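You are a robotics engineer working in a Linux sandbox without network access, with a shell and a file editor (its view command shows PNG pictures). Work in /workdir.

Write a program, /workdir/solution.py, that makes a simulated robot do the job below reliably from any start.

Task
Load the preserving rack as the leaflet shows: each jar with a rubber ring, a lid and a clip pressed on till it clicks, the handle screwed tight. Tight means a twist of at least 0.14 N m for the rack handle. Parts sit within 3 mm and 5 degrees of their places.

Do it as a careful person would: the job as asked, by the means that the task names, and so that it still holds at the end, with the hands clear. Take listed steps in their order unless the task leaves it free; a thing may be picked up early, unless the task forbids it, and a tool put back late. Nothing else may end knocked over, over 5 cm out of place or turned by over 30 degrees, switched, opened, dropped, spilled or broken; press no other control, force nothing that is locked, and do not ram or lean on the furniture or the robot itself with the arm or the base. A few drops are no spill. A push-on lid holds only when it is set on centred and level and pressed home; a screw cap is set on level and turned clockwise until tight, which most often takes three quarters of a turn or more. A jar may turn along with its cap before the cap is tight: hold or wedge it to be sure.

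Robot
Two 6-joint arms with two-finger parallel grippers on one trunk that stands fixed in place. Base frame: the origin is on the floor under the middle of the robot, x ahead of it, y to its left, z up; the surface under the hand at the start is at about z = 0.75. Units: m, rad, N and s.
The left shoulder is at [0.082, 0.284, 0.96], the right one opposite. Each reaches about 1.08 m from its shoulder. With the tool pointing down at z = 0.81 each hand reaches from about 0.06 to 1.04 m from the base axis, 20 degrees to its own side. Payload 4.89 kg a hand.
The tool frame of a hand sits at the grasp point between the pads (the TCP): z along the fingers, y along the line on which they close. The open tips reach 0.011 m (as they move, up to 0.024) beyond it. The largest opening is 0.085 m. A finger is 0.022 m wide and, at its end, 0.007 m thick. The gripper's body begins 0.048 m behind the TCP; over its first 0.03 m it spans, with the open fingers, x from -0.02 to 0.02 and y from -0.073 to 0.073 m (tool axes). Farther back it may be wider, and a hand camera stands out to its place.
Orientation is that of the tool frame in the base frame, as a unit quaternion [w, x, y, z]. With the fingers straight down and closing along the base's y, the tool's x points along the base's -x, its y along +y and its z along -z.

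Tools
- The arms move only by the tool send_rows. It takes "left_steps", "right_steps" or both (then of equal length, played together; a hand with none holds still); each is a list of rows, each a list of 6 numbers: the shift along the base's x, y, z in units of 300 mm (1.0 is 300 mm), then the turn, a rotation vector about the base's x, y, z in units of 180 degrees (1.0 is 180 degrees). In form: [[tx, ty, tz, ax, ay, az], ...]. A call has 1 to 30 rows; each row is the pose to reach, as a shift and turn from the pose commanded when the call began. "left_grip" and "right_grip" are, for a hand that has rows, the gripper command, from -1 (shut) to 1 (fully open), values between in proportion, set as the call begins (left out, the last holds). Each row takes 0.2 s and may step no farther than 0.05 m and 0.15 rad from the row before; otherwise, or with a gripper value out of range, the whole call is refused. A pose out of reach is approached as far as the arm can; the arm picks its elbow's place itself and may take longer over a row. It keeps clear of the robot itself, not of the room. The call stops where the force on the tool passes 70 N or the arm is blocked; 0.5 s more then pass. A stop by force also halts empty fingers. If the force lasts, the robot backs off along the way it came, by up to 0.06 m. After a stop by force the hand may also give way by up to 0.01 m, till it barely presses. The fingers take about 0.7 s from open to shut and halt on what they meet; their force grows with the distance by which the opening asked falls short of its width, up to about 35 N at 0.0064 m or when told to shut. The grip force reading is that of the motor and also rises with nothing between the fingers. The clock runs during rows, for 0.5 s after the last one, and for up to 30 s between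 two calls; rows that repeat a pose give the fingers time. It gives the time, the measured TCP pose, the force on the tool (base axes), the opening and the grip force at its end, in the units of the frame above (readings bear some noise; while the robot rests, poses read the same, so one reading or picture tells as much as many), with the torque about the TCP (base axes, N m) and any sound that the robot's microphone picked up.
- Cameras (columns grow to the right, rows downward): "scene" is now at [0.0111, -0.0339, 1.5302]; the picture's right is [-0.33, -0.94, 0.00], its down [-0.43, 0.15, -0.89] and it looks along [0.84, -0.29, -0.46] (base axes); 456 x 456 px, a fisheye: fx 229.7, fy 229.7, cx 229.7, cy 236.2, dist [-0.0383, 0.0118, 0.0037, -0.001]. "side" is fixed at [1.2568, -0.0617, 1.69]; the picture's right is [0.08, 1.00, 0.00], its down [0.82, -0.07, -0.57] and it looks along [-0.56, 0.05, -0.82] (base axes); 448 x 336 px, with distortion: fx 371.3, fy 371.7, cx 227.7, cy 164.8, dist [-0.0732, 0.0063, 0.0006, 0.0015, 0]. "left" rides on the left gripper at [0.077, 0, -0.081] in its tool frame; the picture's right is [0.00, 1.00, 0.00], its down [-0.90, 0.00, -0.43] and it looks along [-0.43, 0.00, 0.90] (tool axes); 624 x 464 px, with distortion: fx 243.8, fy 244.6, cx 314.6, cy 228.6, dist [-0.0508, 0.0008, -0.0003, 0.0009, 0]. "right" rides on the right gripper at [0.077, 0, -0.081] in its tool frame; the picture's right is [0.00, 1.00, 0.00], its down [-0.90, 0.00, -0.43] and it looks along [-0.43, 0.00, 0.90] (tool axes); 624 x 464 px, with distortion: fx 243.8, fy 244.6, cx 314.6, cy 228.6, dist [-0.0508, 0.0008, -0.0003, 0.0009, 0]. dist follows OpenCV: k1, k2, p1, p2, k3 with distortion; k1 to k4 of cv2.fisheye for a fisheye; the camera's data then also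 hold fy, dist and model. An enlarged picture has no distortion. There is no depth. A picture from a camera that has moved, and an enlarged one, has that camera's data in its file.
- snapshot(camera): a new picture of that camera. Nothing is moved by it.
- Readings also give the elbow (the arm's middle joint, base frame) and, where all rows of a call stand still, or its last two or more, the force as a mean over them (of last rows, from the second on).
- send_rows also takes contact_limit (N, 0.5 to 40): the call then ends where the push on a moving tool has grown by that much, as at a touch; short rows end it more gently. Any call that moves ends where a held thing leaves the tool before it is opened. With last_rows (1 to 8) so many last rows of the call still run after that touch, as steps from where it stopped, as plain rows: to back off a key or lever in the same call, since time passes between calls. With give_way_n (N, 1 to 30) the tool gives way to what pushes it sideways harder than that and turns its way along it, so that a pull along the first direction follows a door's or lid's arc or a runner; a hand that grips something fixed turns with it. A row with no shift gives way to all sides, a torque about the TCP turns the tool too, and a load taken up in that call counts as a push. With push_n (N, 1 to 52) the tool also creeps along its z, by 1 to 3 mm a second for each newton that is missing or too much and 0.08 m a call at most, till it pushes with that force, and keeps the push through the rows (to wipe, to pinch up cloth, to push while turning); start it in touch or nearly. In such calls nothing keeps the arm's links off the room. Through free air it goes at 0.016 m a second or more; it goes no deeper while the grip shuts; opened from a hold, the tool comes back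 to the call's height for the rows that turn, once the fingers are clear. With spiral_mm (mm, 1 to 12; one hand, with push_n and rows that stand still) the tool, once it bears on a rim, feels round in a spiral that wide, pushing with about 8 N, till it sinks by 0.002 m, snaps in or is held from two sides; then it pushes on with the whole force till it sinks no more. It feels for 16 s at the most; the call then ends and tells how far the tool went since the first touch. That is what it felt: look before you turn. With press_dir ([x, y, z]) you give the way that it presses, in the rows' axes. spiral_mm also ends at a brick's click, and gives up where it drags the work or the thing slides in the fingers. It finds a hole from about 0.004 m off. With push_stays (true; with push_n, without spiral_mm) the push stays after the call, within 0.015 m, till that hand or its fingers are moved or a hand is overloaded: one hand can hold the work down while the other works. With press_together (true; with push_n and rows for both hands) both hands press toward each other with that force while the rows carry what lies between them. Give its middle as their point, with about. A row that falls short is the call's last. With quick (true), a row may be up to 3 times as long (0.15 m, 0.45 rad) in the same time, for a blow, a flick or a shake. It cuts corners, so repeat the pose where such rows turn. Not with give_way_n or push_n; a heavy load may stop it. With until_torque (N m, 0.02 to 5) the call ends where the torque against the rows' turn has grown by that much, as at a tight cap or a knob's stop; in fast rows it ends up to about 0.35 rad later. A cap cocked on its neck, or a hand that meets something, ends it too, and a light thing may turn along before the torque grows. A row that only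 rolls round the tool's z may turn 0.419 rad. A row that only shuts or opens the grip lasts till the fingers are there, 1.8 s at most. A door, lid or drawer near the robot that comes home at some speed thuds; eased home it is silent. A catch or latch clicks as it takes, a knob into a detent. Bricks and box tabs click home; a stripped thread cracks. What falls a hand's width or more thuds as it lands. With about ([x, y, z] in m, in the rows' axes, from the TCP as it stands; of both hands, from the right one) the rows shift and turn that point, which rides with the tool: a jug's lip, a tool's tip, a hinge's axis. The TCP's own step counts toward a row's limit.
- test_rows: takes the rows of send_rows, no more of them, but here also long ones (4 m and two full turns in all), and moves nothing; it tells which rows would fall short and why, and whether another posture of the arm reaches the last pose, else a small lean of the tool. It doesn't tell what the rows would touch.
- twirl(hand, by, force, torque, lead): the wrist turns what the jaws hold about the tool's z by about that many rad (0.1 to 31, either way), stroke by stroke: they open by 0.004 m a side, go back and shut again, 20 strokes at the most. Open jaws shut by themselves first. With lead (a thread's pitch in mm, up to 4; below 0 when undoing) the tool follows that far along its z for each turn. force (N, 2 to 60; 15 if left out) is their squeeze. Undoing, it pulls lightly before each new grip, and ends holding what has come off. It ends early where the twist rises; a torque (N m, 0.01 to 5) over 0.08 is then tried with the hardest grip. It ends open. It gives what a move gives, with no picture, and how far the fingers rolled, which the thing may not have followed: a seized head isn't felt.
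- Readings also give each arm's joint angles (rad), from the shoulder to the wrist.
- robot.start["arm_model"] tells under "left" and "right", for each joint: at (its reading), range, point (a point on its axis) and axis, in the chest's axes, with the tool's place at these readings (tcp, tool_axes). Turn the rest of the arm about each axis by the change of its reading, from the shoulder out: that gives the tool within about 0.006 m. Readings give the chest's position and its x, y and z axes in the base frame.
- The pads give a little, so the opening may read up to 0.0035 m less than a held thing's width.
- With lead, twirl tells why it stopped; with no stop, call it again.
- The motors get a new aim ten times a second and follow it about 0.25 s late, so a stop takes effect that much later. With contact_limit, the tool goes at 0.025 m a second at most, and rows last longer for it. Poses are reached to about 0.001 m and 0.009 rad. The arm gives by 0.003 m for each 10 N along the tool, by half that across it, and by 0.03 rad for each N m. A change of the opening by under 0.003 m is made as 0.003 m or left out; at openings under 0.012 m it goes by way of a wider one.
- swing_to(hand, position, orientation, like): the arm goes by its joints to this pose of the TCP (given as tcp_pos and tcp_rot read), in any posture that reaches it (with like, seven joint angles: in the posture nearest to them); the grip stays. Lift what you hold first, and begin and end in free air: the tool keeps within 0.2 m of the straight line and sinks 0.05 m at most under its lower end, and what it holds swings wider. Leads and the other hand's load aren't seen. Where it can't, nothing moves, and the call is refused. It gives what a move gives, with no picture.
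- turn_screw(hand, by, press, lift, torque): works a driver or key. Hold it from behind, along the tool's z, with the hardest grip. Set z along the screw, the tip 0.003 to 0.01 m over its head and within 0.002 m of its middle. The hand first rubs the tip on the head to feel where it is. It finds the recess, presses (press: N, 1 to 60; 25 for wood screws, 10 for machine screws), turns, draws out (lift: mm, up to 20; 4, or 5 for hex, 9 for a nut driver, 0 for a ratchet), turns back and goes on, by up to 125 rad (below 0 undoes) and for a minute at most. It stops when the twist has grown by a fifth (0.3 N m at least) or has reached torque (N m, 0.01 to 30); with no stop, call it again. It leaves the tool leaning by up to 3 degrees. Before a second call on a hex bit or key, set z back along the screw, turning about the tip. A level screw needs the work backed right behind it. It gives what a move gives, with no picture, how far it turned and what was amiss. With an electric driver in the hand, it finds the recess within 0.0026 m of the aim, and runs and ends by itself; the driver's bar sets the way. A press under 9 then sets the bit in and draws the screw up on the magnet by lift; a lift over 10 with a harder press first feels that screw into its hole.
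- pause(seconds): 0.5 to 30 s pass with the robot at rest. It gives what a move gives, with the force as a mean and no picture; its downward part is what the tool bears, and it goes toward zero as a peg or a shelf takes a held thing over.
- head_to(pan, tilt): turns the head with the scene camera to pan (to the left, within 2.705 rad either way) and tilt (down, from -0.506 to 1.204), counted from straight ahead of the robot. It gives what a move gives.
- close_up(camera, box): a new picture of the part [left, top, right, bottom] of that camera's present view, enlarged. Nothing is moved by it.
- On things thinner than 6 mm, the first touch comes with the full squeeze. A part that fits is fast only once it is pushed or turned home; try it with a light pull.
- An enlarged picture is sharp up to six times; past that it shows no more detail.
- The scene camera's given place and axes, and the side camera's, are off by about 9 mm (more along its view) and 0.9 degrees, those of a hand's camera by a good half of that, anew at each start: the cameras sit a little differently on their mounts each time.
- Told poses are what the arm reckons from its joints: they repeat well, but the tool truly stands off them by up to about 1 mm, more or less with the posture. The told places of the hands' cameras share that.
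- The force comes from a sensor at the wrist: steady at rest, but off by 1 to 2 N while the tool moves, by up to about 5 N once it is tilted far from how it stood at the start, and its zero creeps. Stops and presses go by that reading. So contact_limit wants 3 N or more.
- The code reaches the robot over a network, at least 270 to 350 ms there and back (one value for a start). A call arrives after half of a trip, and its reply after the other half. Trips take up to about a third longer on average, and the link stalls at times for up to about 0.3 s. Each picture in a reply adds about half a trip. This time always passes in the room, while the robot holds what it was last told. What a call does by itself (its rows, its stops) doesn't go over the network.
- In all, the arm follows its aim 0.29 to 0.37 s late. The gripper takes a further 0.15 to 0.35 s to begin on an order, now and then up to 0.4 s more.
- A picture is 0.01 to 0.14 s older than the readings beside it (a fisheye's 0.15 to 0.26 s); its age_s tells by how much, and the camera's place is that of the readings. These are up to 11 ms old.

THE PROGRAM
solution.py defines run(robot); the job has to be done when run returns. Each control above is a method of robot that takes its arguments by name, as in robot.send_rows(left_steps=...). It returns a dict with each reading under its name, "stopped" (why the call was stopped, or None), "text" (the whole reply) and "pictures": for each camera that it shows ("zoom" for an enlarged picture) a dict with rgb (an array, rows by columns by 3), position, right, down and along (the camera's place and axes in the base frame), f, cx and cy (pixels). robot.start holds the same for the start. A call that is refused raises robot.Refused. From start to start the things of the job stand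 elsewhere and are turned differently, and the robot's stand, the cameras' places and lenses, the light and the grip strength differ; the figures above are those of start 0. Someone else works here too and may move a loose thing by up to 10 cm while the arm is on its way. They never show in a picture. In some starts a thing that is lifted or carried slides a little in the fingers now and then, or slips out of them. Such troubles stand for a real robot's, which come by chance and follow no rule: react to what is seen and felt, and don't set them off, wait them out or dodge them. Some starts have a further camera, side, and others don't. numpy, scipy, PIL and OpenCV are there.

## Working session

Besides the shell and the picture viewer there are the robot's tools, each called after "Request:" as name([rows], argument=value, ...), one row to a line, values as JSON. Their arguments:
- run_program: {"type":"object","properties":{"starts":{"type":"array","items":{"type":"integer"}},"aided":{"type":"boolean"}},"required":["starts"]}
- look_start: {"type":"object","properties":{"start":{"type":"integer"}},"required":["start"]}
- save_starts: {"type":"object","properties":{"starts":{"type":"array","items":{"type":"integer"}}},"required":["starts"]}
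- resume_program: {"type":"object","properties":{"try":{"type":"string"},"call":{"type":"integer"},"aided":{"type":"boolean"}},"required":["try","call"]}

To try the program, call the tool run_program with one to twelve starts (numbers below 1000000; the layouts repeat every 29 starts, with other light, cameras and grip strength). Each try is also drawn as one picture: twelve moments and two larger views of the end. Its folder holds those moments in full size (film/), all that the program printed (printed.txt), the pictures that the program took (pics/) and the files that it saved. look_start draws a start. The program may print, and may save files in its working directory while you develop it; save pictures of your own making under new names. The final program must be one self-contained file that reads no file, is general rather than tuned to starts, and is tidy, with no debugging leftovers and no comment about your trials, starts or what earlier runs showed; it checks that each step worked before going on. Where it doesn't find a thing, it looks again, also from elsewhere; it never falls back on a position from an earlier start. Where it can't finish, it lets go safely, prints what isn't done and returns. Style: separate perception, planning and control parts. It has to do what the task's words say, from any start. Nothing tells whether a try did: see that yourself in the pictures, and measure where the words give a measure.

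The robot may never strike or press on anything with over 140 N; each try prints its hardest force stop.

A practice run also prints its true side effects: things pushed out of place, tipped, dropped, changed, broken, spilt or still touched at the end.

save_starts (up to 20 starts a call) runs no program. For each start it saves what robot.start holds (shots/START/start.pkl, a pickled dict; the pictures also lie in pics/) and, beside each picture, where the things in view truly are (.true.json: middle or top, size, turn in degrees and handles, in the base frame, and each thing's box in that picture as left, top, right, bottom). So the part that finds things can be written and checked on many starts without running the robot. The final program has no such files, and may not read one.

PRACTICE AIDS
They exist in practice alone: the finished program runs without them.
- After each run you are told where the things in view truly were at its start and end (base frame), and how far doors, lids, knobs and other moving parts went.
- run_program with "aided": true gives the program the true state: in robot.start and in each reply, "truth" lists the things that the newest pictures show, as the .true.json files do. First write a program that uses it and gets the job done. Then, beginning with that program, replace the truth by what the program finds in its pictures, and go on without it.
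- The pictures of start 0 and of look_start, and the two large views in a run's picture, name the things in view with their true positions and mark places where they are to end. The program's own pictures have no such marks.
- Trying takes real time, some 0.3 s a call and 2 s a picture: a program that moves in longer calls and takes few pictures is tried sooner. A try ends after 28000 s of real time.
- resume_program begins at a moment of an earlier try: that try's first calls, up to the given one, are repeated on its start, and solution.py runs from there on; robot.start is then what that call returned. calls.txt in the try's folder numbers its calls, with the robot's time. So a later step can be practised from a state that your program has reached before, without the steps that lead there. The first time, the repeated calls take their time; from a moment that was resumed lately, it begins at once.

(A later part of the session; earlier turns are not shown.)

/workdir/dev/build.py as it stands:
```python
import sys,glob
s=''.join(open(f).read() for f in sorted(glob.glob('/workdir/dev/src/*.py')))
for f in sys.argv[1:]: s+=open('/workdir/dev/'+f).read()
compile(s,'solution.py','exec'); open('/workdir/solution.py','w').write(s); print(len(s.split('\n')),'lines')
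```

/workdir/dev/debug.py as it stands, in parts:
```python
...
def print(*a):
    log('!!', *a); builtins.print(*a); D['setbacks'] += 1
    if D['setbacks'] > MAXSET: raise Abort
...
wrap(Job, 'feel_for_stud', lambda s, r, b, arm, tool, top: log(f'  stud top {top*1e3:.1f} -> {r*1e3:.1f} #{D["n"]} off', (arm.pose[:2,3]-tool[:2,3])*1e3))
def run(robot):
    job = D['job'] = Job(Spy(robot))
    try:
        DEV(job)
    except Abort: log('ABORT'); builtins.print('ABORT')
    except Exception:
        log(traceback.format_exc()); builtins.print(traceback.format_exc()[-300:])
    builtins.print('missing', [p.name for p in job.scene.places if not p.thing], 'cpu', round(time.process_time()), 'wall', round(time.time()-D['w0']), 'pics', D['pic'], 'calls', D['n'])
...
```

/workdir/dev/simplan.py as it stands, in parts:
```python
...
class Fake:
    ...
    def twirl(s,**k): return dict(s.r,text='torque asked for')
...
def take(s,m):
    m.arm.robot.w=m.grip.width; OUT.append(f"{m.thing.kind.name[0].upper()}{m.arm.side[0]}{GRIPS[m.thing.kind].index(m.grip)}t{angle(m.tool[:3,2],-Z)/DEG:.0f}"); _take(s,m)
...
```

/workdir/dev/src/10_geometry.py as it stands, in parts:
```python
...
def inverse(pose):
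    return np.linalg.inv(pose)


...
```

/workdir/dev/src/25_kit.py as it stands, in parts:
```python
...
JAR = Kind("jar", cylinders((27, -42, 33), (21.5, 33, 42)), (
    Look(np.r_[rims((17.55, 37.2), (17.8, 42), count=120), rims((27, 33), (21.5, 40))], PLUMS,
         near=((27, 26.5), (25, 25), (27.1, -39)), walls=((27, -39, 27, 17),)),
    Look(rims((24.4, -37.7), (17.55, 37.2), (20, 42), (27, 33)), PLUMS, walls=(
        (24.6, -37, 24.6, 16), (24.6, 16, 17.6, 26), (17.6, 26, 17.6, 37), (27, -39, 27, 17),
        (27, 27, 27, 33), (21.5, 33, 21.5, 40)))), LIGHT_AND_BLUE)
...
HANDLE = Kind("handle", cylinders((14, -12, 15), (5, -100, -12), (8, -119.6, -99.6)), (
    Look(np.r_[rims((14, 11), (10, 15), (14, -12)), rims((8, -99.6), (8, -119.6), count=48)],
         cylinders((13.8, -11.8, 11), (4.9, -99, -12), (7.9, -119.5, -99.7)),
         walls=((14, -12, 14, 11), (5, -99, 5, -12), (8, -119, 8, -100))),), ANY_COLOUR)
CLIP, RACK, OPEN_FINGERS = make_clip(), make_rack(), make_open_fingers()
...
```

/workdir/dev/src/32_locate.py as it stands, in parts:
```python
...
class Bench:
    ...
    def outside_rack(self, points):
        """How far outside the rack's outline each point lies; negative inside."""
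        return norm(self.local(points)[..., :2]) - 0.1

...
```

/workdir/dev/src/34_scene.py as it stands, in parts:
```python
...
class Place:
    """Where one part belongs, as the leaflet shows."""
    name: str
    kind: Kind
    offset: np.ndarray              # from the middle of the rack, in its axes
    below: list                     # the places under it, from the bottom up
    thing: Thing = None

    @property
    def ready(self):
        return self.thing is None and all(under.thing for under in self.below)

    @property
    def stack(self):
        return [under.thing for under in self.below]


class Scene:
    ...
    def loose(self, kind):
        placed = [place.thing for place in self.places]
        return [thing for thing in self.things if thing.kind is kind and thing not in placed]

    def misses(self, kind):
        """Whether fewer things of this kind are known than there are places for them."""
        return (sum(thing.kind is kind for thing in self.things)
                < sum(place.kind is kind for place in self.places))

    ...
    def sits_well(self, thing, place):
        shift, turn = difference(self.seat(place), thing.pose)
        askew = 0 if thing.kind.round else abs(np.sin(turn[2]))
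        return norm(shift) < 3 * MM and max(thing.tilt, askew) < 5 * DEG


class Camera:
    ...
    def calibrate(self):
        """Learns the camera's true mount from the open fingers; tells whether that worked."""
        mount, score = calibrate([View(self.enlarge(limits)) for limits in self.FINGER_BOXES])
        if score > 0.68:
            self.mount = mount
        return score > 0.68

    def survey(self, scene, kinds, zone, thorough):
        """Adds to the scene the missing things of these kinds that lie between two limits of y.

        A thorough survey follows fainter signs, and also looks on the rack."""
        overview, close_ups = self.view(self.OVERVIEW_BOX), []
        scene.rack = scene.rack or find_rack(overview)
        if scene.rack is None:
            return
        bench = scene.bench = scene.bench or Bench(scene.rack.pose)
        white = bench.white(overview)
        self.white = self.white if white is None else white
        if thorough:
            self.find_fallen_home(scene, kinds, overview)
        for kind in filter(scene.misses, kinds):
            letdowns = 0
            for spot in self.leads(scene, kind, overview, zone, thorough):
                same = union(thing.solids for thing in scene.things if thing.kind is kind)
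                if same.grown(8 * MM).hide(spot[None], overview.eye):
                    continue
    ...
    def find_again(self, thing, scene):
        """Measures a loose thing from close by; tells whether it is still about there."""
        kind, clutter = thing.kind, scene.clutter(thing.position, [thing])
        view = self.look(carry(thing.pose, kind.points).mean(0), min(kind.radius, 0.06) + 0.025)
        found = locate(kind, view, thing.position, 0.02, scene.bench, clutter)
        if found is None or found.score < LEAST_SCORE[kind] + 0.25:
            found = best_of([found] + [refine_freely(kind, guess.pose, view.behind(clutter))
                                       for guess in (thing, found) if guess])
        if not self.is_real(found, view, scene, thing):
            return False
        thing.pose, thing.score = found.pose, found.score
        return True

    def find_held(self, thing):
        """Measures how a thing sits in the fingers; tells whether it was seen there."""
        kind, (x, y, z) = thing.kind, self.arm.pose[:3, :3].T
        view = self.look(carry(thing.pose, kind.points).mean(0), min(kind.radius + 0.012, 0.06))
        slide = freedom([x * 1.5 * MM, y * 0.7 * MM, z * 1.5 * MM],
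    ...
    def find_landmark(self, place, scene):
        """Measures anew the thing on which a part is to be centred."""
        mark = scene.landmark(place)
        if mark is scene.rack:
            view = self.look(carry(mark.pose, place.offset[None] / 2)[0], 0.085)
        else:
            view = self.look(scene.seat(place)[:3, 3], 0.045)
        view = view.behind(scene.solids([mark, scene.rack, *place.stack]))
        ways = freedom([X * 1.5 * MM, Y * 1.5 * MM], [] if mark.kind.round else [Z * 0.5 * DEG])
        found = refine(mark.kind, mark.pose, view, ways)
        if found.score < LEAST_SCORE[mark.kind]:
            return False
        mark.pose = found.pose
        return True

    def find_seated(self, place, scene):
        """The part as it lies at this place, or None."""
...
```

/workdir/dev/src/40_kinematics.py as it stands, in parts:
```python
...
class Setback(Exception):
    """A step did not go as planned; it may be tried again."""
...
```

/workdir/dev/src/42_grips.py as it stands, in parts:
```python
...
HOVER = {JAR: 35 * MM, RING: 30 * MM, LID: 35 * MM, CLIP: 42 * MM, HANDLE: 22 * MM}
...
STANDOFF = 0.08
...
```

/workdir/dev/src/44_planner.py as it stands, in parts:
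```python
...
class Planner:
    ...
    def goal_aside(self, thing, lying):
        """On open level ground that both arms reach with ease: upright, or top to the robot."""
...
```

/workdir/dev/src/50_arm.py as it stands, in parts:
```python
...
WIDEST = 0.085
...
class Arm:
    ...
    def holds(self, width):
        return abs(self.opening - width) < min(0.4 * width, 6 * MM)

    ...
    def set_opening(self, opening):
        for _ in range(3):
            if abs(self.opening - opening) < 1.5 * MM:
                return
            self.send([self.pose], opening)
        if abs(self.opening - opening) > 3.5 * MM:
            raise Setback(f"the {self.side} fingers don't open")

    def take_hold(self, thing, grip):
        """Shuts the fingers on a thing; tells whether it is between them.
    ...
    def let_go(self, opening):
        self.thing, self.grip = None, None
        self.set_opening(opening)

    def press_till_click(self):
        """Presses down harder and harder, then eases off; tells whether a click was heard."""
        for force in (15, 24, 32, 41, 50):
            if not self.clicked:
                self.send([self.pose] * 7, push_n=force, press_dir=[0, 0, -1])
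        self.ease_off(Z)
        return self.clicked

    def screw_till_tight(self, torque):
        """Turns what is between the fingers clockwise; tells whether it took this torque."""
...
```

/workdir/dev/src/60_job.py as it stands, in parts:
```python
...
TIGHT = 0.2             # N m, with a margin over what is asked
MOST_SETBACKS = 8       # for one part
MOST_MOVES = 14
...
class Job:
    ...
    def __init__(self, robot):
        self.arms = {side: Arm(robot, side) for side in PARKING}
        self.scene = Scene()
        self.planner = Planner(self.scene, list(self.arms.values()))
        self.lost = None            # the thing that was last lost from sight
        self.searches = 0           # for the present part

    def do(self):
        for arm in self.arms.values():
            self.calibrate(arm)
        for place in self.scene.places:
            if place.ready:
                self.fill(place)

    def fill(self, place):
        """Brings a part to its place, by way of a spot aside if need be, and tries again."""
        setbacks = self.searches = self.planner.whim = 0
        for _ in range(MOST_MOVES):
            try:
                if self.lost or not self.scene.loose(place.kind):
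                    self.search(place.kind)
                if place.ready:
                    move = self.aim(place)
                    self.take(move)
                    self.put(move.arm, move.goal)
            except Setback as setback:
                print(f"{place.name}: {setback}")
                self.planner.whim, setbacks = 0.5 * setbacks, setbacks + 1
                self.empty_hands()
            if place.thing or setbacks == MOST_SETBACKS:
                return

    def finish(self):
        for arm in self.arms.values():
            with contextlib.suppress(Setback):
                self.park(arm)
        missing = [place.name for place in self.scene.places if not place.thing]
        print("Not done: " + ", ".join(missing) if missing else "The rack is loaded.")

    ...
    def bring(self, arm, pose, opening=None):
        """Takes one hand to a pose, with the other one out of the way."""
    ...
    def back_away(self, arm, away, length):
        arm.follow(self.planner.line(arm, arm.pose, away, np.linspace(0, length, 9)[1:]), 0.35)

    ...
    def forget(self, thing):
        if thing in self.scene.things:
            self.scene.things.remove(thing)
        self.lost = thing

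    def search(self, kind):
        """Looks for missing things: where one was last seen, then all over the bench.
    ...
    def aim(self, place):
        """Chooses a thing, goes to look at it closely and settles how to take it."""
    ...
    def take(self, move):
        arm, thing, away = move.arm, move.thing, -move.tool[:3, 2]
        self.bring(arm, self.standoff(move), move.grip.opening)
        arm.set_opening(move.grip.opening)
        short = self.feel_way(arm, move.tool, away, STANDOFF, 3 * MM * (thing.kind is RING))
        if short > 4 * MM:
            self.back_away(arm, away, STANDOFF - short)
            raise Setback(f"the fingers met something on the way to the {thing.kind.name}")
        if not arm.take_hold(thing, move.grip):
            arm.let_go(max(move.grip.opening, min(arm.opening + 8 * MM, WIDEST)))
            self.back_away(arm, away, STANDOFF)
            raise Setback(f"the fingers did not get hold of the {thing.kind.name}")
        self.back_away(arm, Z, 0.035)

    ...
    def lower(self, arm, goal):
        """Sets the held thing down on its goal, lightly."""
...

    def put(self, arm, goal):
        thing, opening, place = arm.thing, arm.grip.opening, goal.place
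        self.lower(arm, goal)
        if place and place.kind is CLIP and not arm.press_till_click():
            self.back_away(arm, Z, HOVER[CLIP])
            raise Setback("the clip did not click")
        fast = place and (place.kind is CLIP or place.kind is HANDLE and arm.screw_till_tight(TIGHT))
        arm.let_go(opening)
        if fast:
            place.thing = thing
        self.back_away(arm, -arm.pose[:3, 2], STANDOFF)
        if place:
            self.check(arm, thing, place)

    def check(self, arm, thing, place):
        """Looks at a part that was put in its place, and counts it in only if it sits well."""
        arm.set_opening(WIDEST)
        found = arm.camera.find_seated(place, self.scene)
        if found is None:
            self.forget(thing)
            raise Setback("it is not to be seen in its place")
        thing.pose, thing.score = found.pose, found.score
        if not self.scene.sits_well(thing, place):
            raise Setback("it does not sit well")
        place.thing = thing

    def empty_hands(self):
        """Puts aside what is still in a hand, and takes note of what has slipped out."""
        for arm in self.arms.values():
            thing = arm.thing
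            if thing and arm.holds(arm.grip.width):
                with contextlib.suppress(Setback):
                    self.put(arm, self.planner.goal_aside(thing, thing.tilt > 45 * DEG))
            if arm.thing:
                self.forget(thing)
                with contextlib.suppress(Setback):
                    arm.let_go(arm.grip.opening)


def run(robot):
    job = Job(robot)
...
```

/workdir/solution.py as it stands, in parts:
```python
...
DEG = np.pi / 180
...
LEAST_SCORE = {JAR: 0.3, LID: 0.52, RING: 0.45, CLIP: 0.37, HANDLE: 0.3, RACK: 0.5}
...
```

View /workdir/dev/a.png

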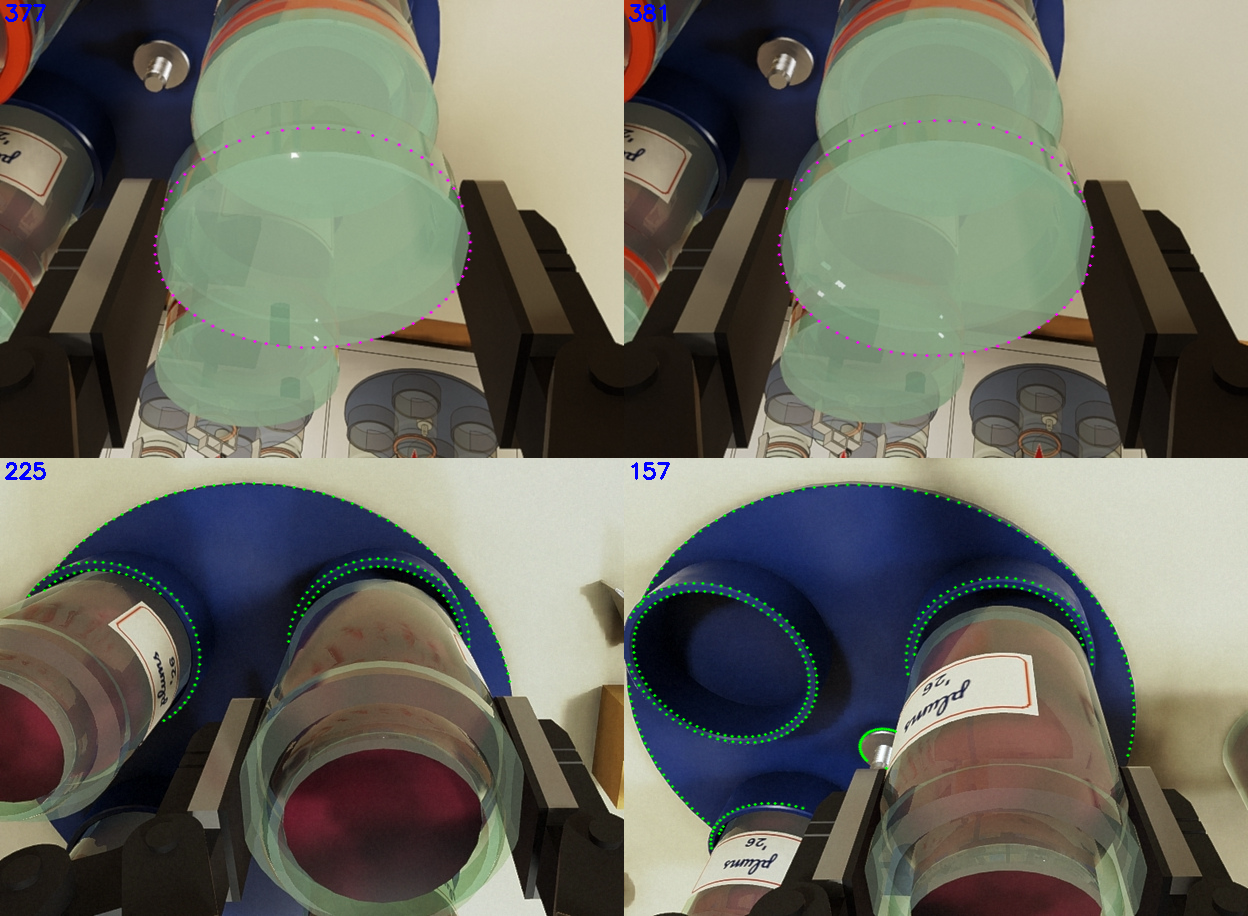

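```bash
cd /workdir/dev; export OMP_NUM_THREADS=1
python3 - <<'E'
def sub(f,a,b):
    s=open('src/'+f).read(); assert s.count(a)==1,(f,a,s.count(a)); open('src/'+f,'w').write(s.replace(a,b))
sub('34_scene.py','''        if found.score < LEAST_SCORE[mark.kind]:
            return False
        mark.pose''','''        if found.score < LEAST_SCORE[mark.kind] * (0.5 if mark is scene.rack else 1):
            return False
        mark.pose''')
sub('34_scene.py','''    thing: Thing = None

''','''    thing: Thing = None
    checked_from: tuple = None      # the arm that last saw the part in this place, and its pose
    moves: int = 0
    setbacks: int = 0

''')
sub('34_scene.py','''    def misses(self, kind):''','''    def uncovered(self):
        """The filled places that have nothing on them yet."""
        filled = [place for place in self.places if place.thing]
        return [place for place in filled if not any(place in upper.below for upper in filled)]

    def misses(self, kind):''')
sub('50_arm.py','''                return True
        return False
''','''                return True
        return False

    def unscrew(self, torque):
        self.reply = self.robot.twirl(hand=self.side, by=-31, force=30, torque=torque, lead=-1.25)
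''')
s=open('src/60_job.py').read()
a=s.index('    def do(self):'); b=s.index('    def finish(self):')
s=s[:a]+'''    def do(self):
        for arm in self.arms.values():
            self.calibrate(arm)
        while place := self.next_place():
            try:
                self.advance(place)
            except Setback as setback:
                print(f"{place.name}: {setback}")
                place.setbacks += 1
                self.recover()

    def next_place(self):
        return next((place for place in self.scene.places if place.ready
                     and place.moves < MOST_MOVES and place.setbacks < MOST_SETBACKS), None)

    def advance(self, place):
        """Makes one move toward filling the place: a part goes there, or aside to be taken anew."""
        place.moves += 1
        self.planner.whim = 0.5 * max(place.setbacks - 1, 0)
        if self.lost or not self.scene.loose(place.kind):
            self.search(place.kind)
        if place.ready:
            move = self.aim(place)
            self.take(move)
            self.put(move.arm, move.goal)

'''+s[b:]
s=s.replace("        self.searches = 0           # for the present part\n","        self.searches = 0           # since a thing was last found\n")
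s=s.replace('''        if scene.rack is None:
            raise Setback("the rack is not in sight")
''','''        if scene.rack is None:
            raise Setback("the rack is not in sight")
        if not scene.misses(kind):
            self.searches = 0
''')
s=s.replace('''        if not arm.take_hold(thing, move.grip):''','''        if thing.kind is HANDLE and move.grip.firm and self.scene.bench.outside_rack(thing.position) < -0.09:
            arm.unscrew(2 * TIGHT)
            thing.pose = arm.pose @ inverse(move.grip.pose)
        if not arm.take_hold(thing, move.grip):''')
a=s.index('    def put(self, arm, goal):'); b=s.index('def run(robot):')
s=s[:a]+'''    def put(self, arm, goal):
        thing, opening, place = arm.thing, arm.grip.opening, goal.place
        self.lower(arm, goal)
        tight = True
        if place and place.kind is CLIP:
            if not arm.press_till_click():
                self.back_away(arm, Z, HOVER[CLIP])
                raise Setback("it did not click")
            place.thing = thing
        elif place and place.kind is HANDLE:
            tight = arm.screw_till_tight(TIGHT)
        arm.let_go(opening)
        self.back_away(arm, -arm.pose[:3, 2], STANDOFF)
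        if not tight:
            raise Setback("it did not get tight")
        if place and place.kind is not CLIP:
            self.check(arm, thing, place)

    def check(self, arm, thing, place):
        """Looks at a part that was put in its place, and counts it in only if it sits well."""
        arm.set_opening(WIDEST)
        place.thing, found = None, arm.camera.find_seated(place, self.scene)
        if found is None:
            self.forget(thing)
            raise Setback("it is not to be seen in its place")
        thing.pose, thing.score = found.pose, found.score
        if not self.scene.sits_well(thing, place):
            raise Setback("it does not sit well")
        place.thing, place.checked_from = thing, (arm, arm.pose)

    # ---- after a setback

    def recover(self):
        bench = self.scene.bench
        at_rack = any(arm.thing and bench.outside_rack(arm.thing.position) < 0.02
                      for arm in self.arms.values())
        for arm in self.arms.values():
            self.empty(arm)
        if at_rack:
            self.review()

    def empty(self, arm):
        """Puts aside what is still in the hand, or takes note that it has slipped out."""
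        thing = arm.thing
        if thing and arm.holds(arm.grip.width):
            with contextlib.suppress(Setback):
                self.put(arm, self.planner.goal_aside(thing, thing.tilt > 45 * DEG))
        if arm.thing:
            self.forget(thing)
            with contextlib.suppress(Setback):
                arm.let_go(arm.grip.opening)

    def review(self):
        """Checks again the parts in the rack that may have been knocked out of place."""
        for place in self.scene.uncovered():
            if place.checked_from and place.kind is not JAR:
                arm, pose = place.checked_from
                try:
                    self.bring(arm, pose, WIDEST)
                    self.check(arm, place.thing, place)
                except Setback as setback:
                    print(f"{place.name}: {setback}")


'''+s[b:]
open('src/60_job.py','w').write(s)
E
python3 simplan.py 3 | cut -c1-300; python3 build.py debug.py
```

```text
The rack is loaded.
3 Jr1t0>0 Jr0t0>0 Jl0t0>0 Jl3t8>8 Rr1t0>0 Rr0t0>0 Rr1t0>0 Rr1t0>0 Lr3t7>7 Lr3t7>7 Lr0t0>0 Lr3t10>7 Cr12t30>A60 Cr3t8>8 Cl12t30>A60 Cr0t0>0 Cl12t30>A60 Cl1t0>0 Cl24t0>LAY0 Cl12t30>A60 Cl3t8>8 Hr0t0>0 T602 n267 cpu11
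1941 lines
```

Request:
run_program(starts=[4,5], aided=true)

```text
start 4: the program ran to its end; ended at 1051 s after 426 calls; force stops 0; side effects: none; picture: runs/015_start4/film.png
truly, at the start (base frame, m): plum jar middle [0.616, 0.051, 0.777], turned -90.0 degrees; rubber ring middle [0.725, -0.25, 0.77], turned -90.0 degrees; glass lid middle [0.737, -0.168, 0.768], turned 75.0 degrees; plum jar middle [0.805, 0.085, 0.804], turned -90.0 degrees; rubber ring middle [0.805, -0.25, 0.77], turned -90.0 degrees; glass lid middle [0.805, -0.335, 0.768], turned -90.0 degrees; plum jar middle [0.892, 0.108, 0.804], turned 96.0 degrees; rubber ring middle [0.885, -0.25, 0.77], turned -90.0 degrees; glass lid middle [0.853, -0.426, 0.767], turned 25.0 degrees; plum jar middle [0.965, 0.085, 0.804], turned -90.0 degrees; rubber ring middle [0.965, -0.25, 0.77], turned -90.0 degrees; glass lid middle [1.005, -0.353, 0.768], turned 115.0 degrees; spring clip middle [0.686, 0.239, 0.769], turned 167.0 degrees; spring clip middle [0.865, 0.262, 0.766], turned 147.0 degrees; spring clip middle [0.885, 0.165, 0.782], turned 0.0 degrees; spring clip middle [0.946, 0.213, 0.769], turned 57.0 degrees
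truly, at the end (base frame, m): plum jar middle [0.835, -0.126, 0.809], turned -126.0 degrees; rubber ring middle [0.835, -0.034, 0.843], turned -85.0 degrees; glass lid middle [0.928, -0.126, 0.851], turned 73.0 degrees; plum jar middle [0.928, -0.034, 0.809], turned -121.0 degrees; rubber ring middle [0.929, -0.034, 0.843], turned -146.0 degrees; glass lid middle [0.835, -0.034, 0.851], turned -92.0 degrees; plum jar middle [0.927, -0.126, 0.809], turned 52.0 degrees; rubber ring middle [0.927, -0.126, 0.843], turned -88.0 degrees; glass lid middle [0.928, -0.034, 0.851], turned 132.0 degrees; plum jar middle [0.835, -0.034, 0.809], turned -90.0 degrees; rubber ring middle [0.835, -0.127, 0.843], turned -87.0 degrees; glass lid middle [0.836, -0.126, 0.851], turned 114.0 degrees; spring clip middle [0.927, -0.126, 0.853], turned 90.0 degrees; spring clip middle [0.835, -0.034, 0.853], turned 90.0 degrees; spring clip middle [0.928, -0.034, 0.853], turned 90.0 degrees; spring clip middle [0.835, -0.126, 0.853], turned -90.0 degrees
The rack is loaded.
missing [] cpu 73 wall 1656 pics 105 calls 426

start 5: the program ran to its end; ended at 628 s after 285 calls; force stops 0; side effects: none; picture: runs/015_start5/film.png
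truly, at the start (base frame, m): plum jar middle [0.648, -0.002, 0.792], turned -21.0 degrees; rubber ring middle [0.725, -0.2, 0.77], turned -90.0 degrees; glass lid middle [0.636, -0.169, 0.756], turned 122.0 degrees; plum jar middle [0.805, 0.135, 0.804], turned -90.0 degrees; rubber ring middle [0.805, -0.2, 0.77], turned -90.0 degrees; glass lid middle [0.942, -0.374, 0.767], turned 151.0 degrees; plum jar middle [0.885, 0.135, 0.804], turned -90.0 degrees; rubber ring middle [0.885, -0.2, 0.77], turned -90.0 degrees; glass lid middle [0.794, -0.384, 0.764], turned -142.0 degrees; plum jar middle [0.978, 0.164, 0.804], turned 79.0 degrees; rubber ring middle [0.965, -0.2, 0.77], turned -90.0 degrees; glass lid middle [0.841, -0.277, 0.768], turned -113.0 degrees; spring clip middle [0.748, 0.301, 0.769], turned 104.0 degrees; spring clip middle [0.805, 0.215, 0.782], turned 0.0 degrees; spring clip middle [0.846, 0.279, 0.769], turned -111.0 degrees; spring clip middle [0.938, 0.29, 0.769], turned -113.0 degrees
truly, at the end (base frame, m): plum jar middle [0.926, 0.015, 0.809], turned 10.0 degrees; rubber ring middle [0.847, -0.101, 0.82], turned -153.0 degrees; glass lid middle [0.636, -0.169, 0.756], turned 122.0 degrees; plum jar middle [0.926, -0.076, 0.809], turned -90.0 degrees; rubber ring middle [0.926, 0.016, 0.843], turned -138.0 degrees; glass lid middle [0.942, -0.374, 0.767], turned 151.0 degrees; plum jar middle [0.835, 0.015, 0.809], turned -91.0 degrees; rubber ring middle [0.926, -0.076, 0.843], turned -150.0 degrees; glass lid middle [0.795, -0.384, 0.764], turned -142.0 degrees; plum jar middle [0.834, -0.076, 0.809], turned 65.0 degrees; rubber ring middle [0.835, 0.015, 0.843], turned -87.0 degrees; glass lid middle [0.841, -0.277, 0.768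], turned -113.0 degrees; spring clip middle [0.748, 0.301, 0.769], turned 104.0 degrees; spring clip middle [0.805, 0.215, 0.782], turned 0.0 degrees; spring clip middle [0.846, 0.279, 0.769], turned -111.0 degrees; spring clip middle [0.938, 0.29, 0.769], turned -113.0 degrees
ring 1: the ring slipped out of the fingers
ring 1: the ring slipped out of the fingers
ring 4: no ring is in sight and within reach
ring 4: no ring is in sight and within reach
ring 4: no ring is in sight and within reach
ring 4: no ring is in sight and within reach
ring 4: no ring is in sight and within reach
ring 4: no ring is in sight and within reach
ring 4: no ring is in sight and within reach
ring 4: no ring is in sight and within reach
ABORT
missing ['ring 4', 'lid 1', 'lid 2', 'lid 3', 'lid 4', 'clip 1', 'clip 2', 'clip 3', 'clip 4', 'handle'] cpu 69 wall 898 pics 123 calls 285
```

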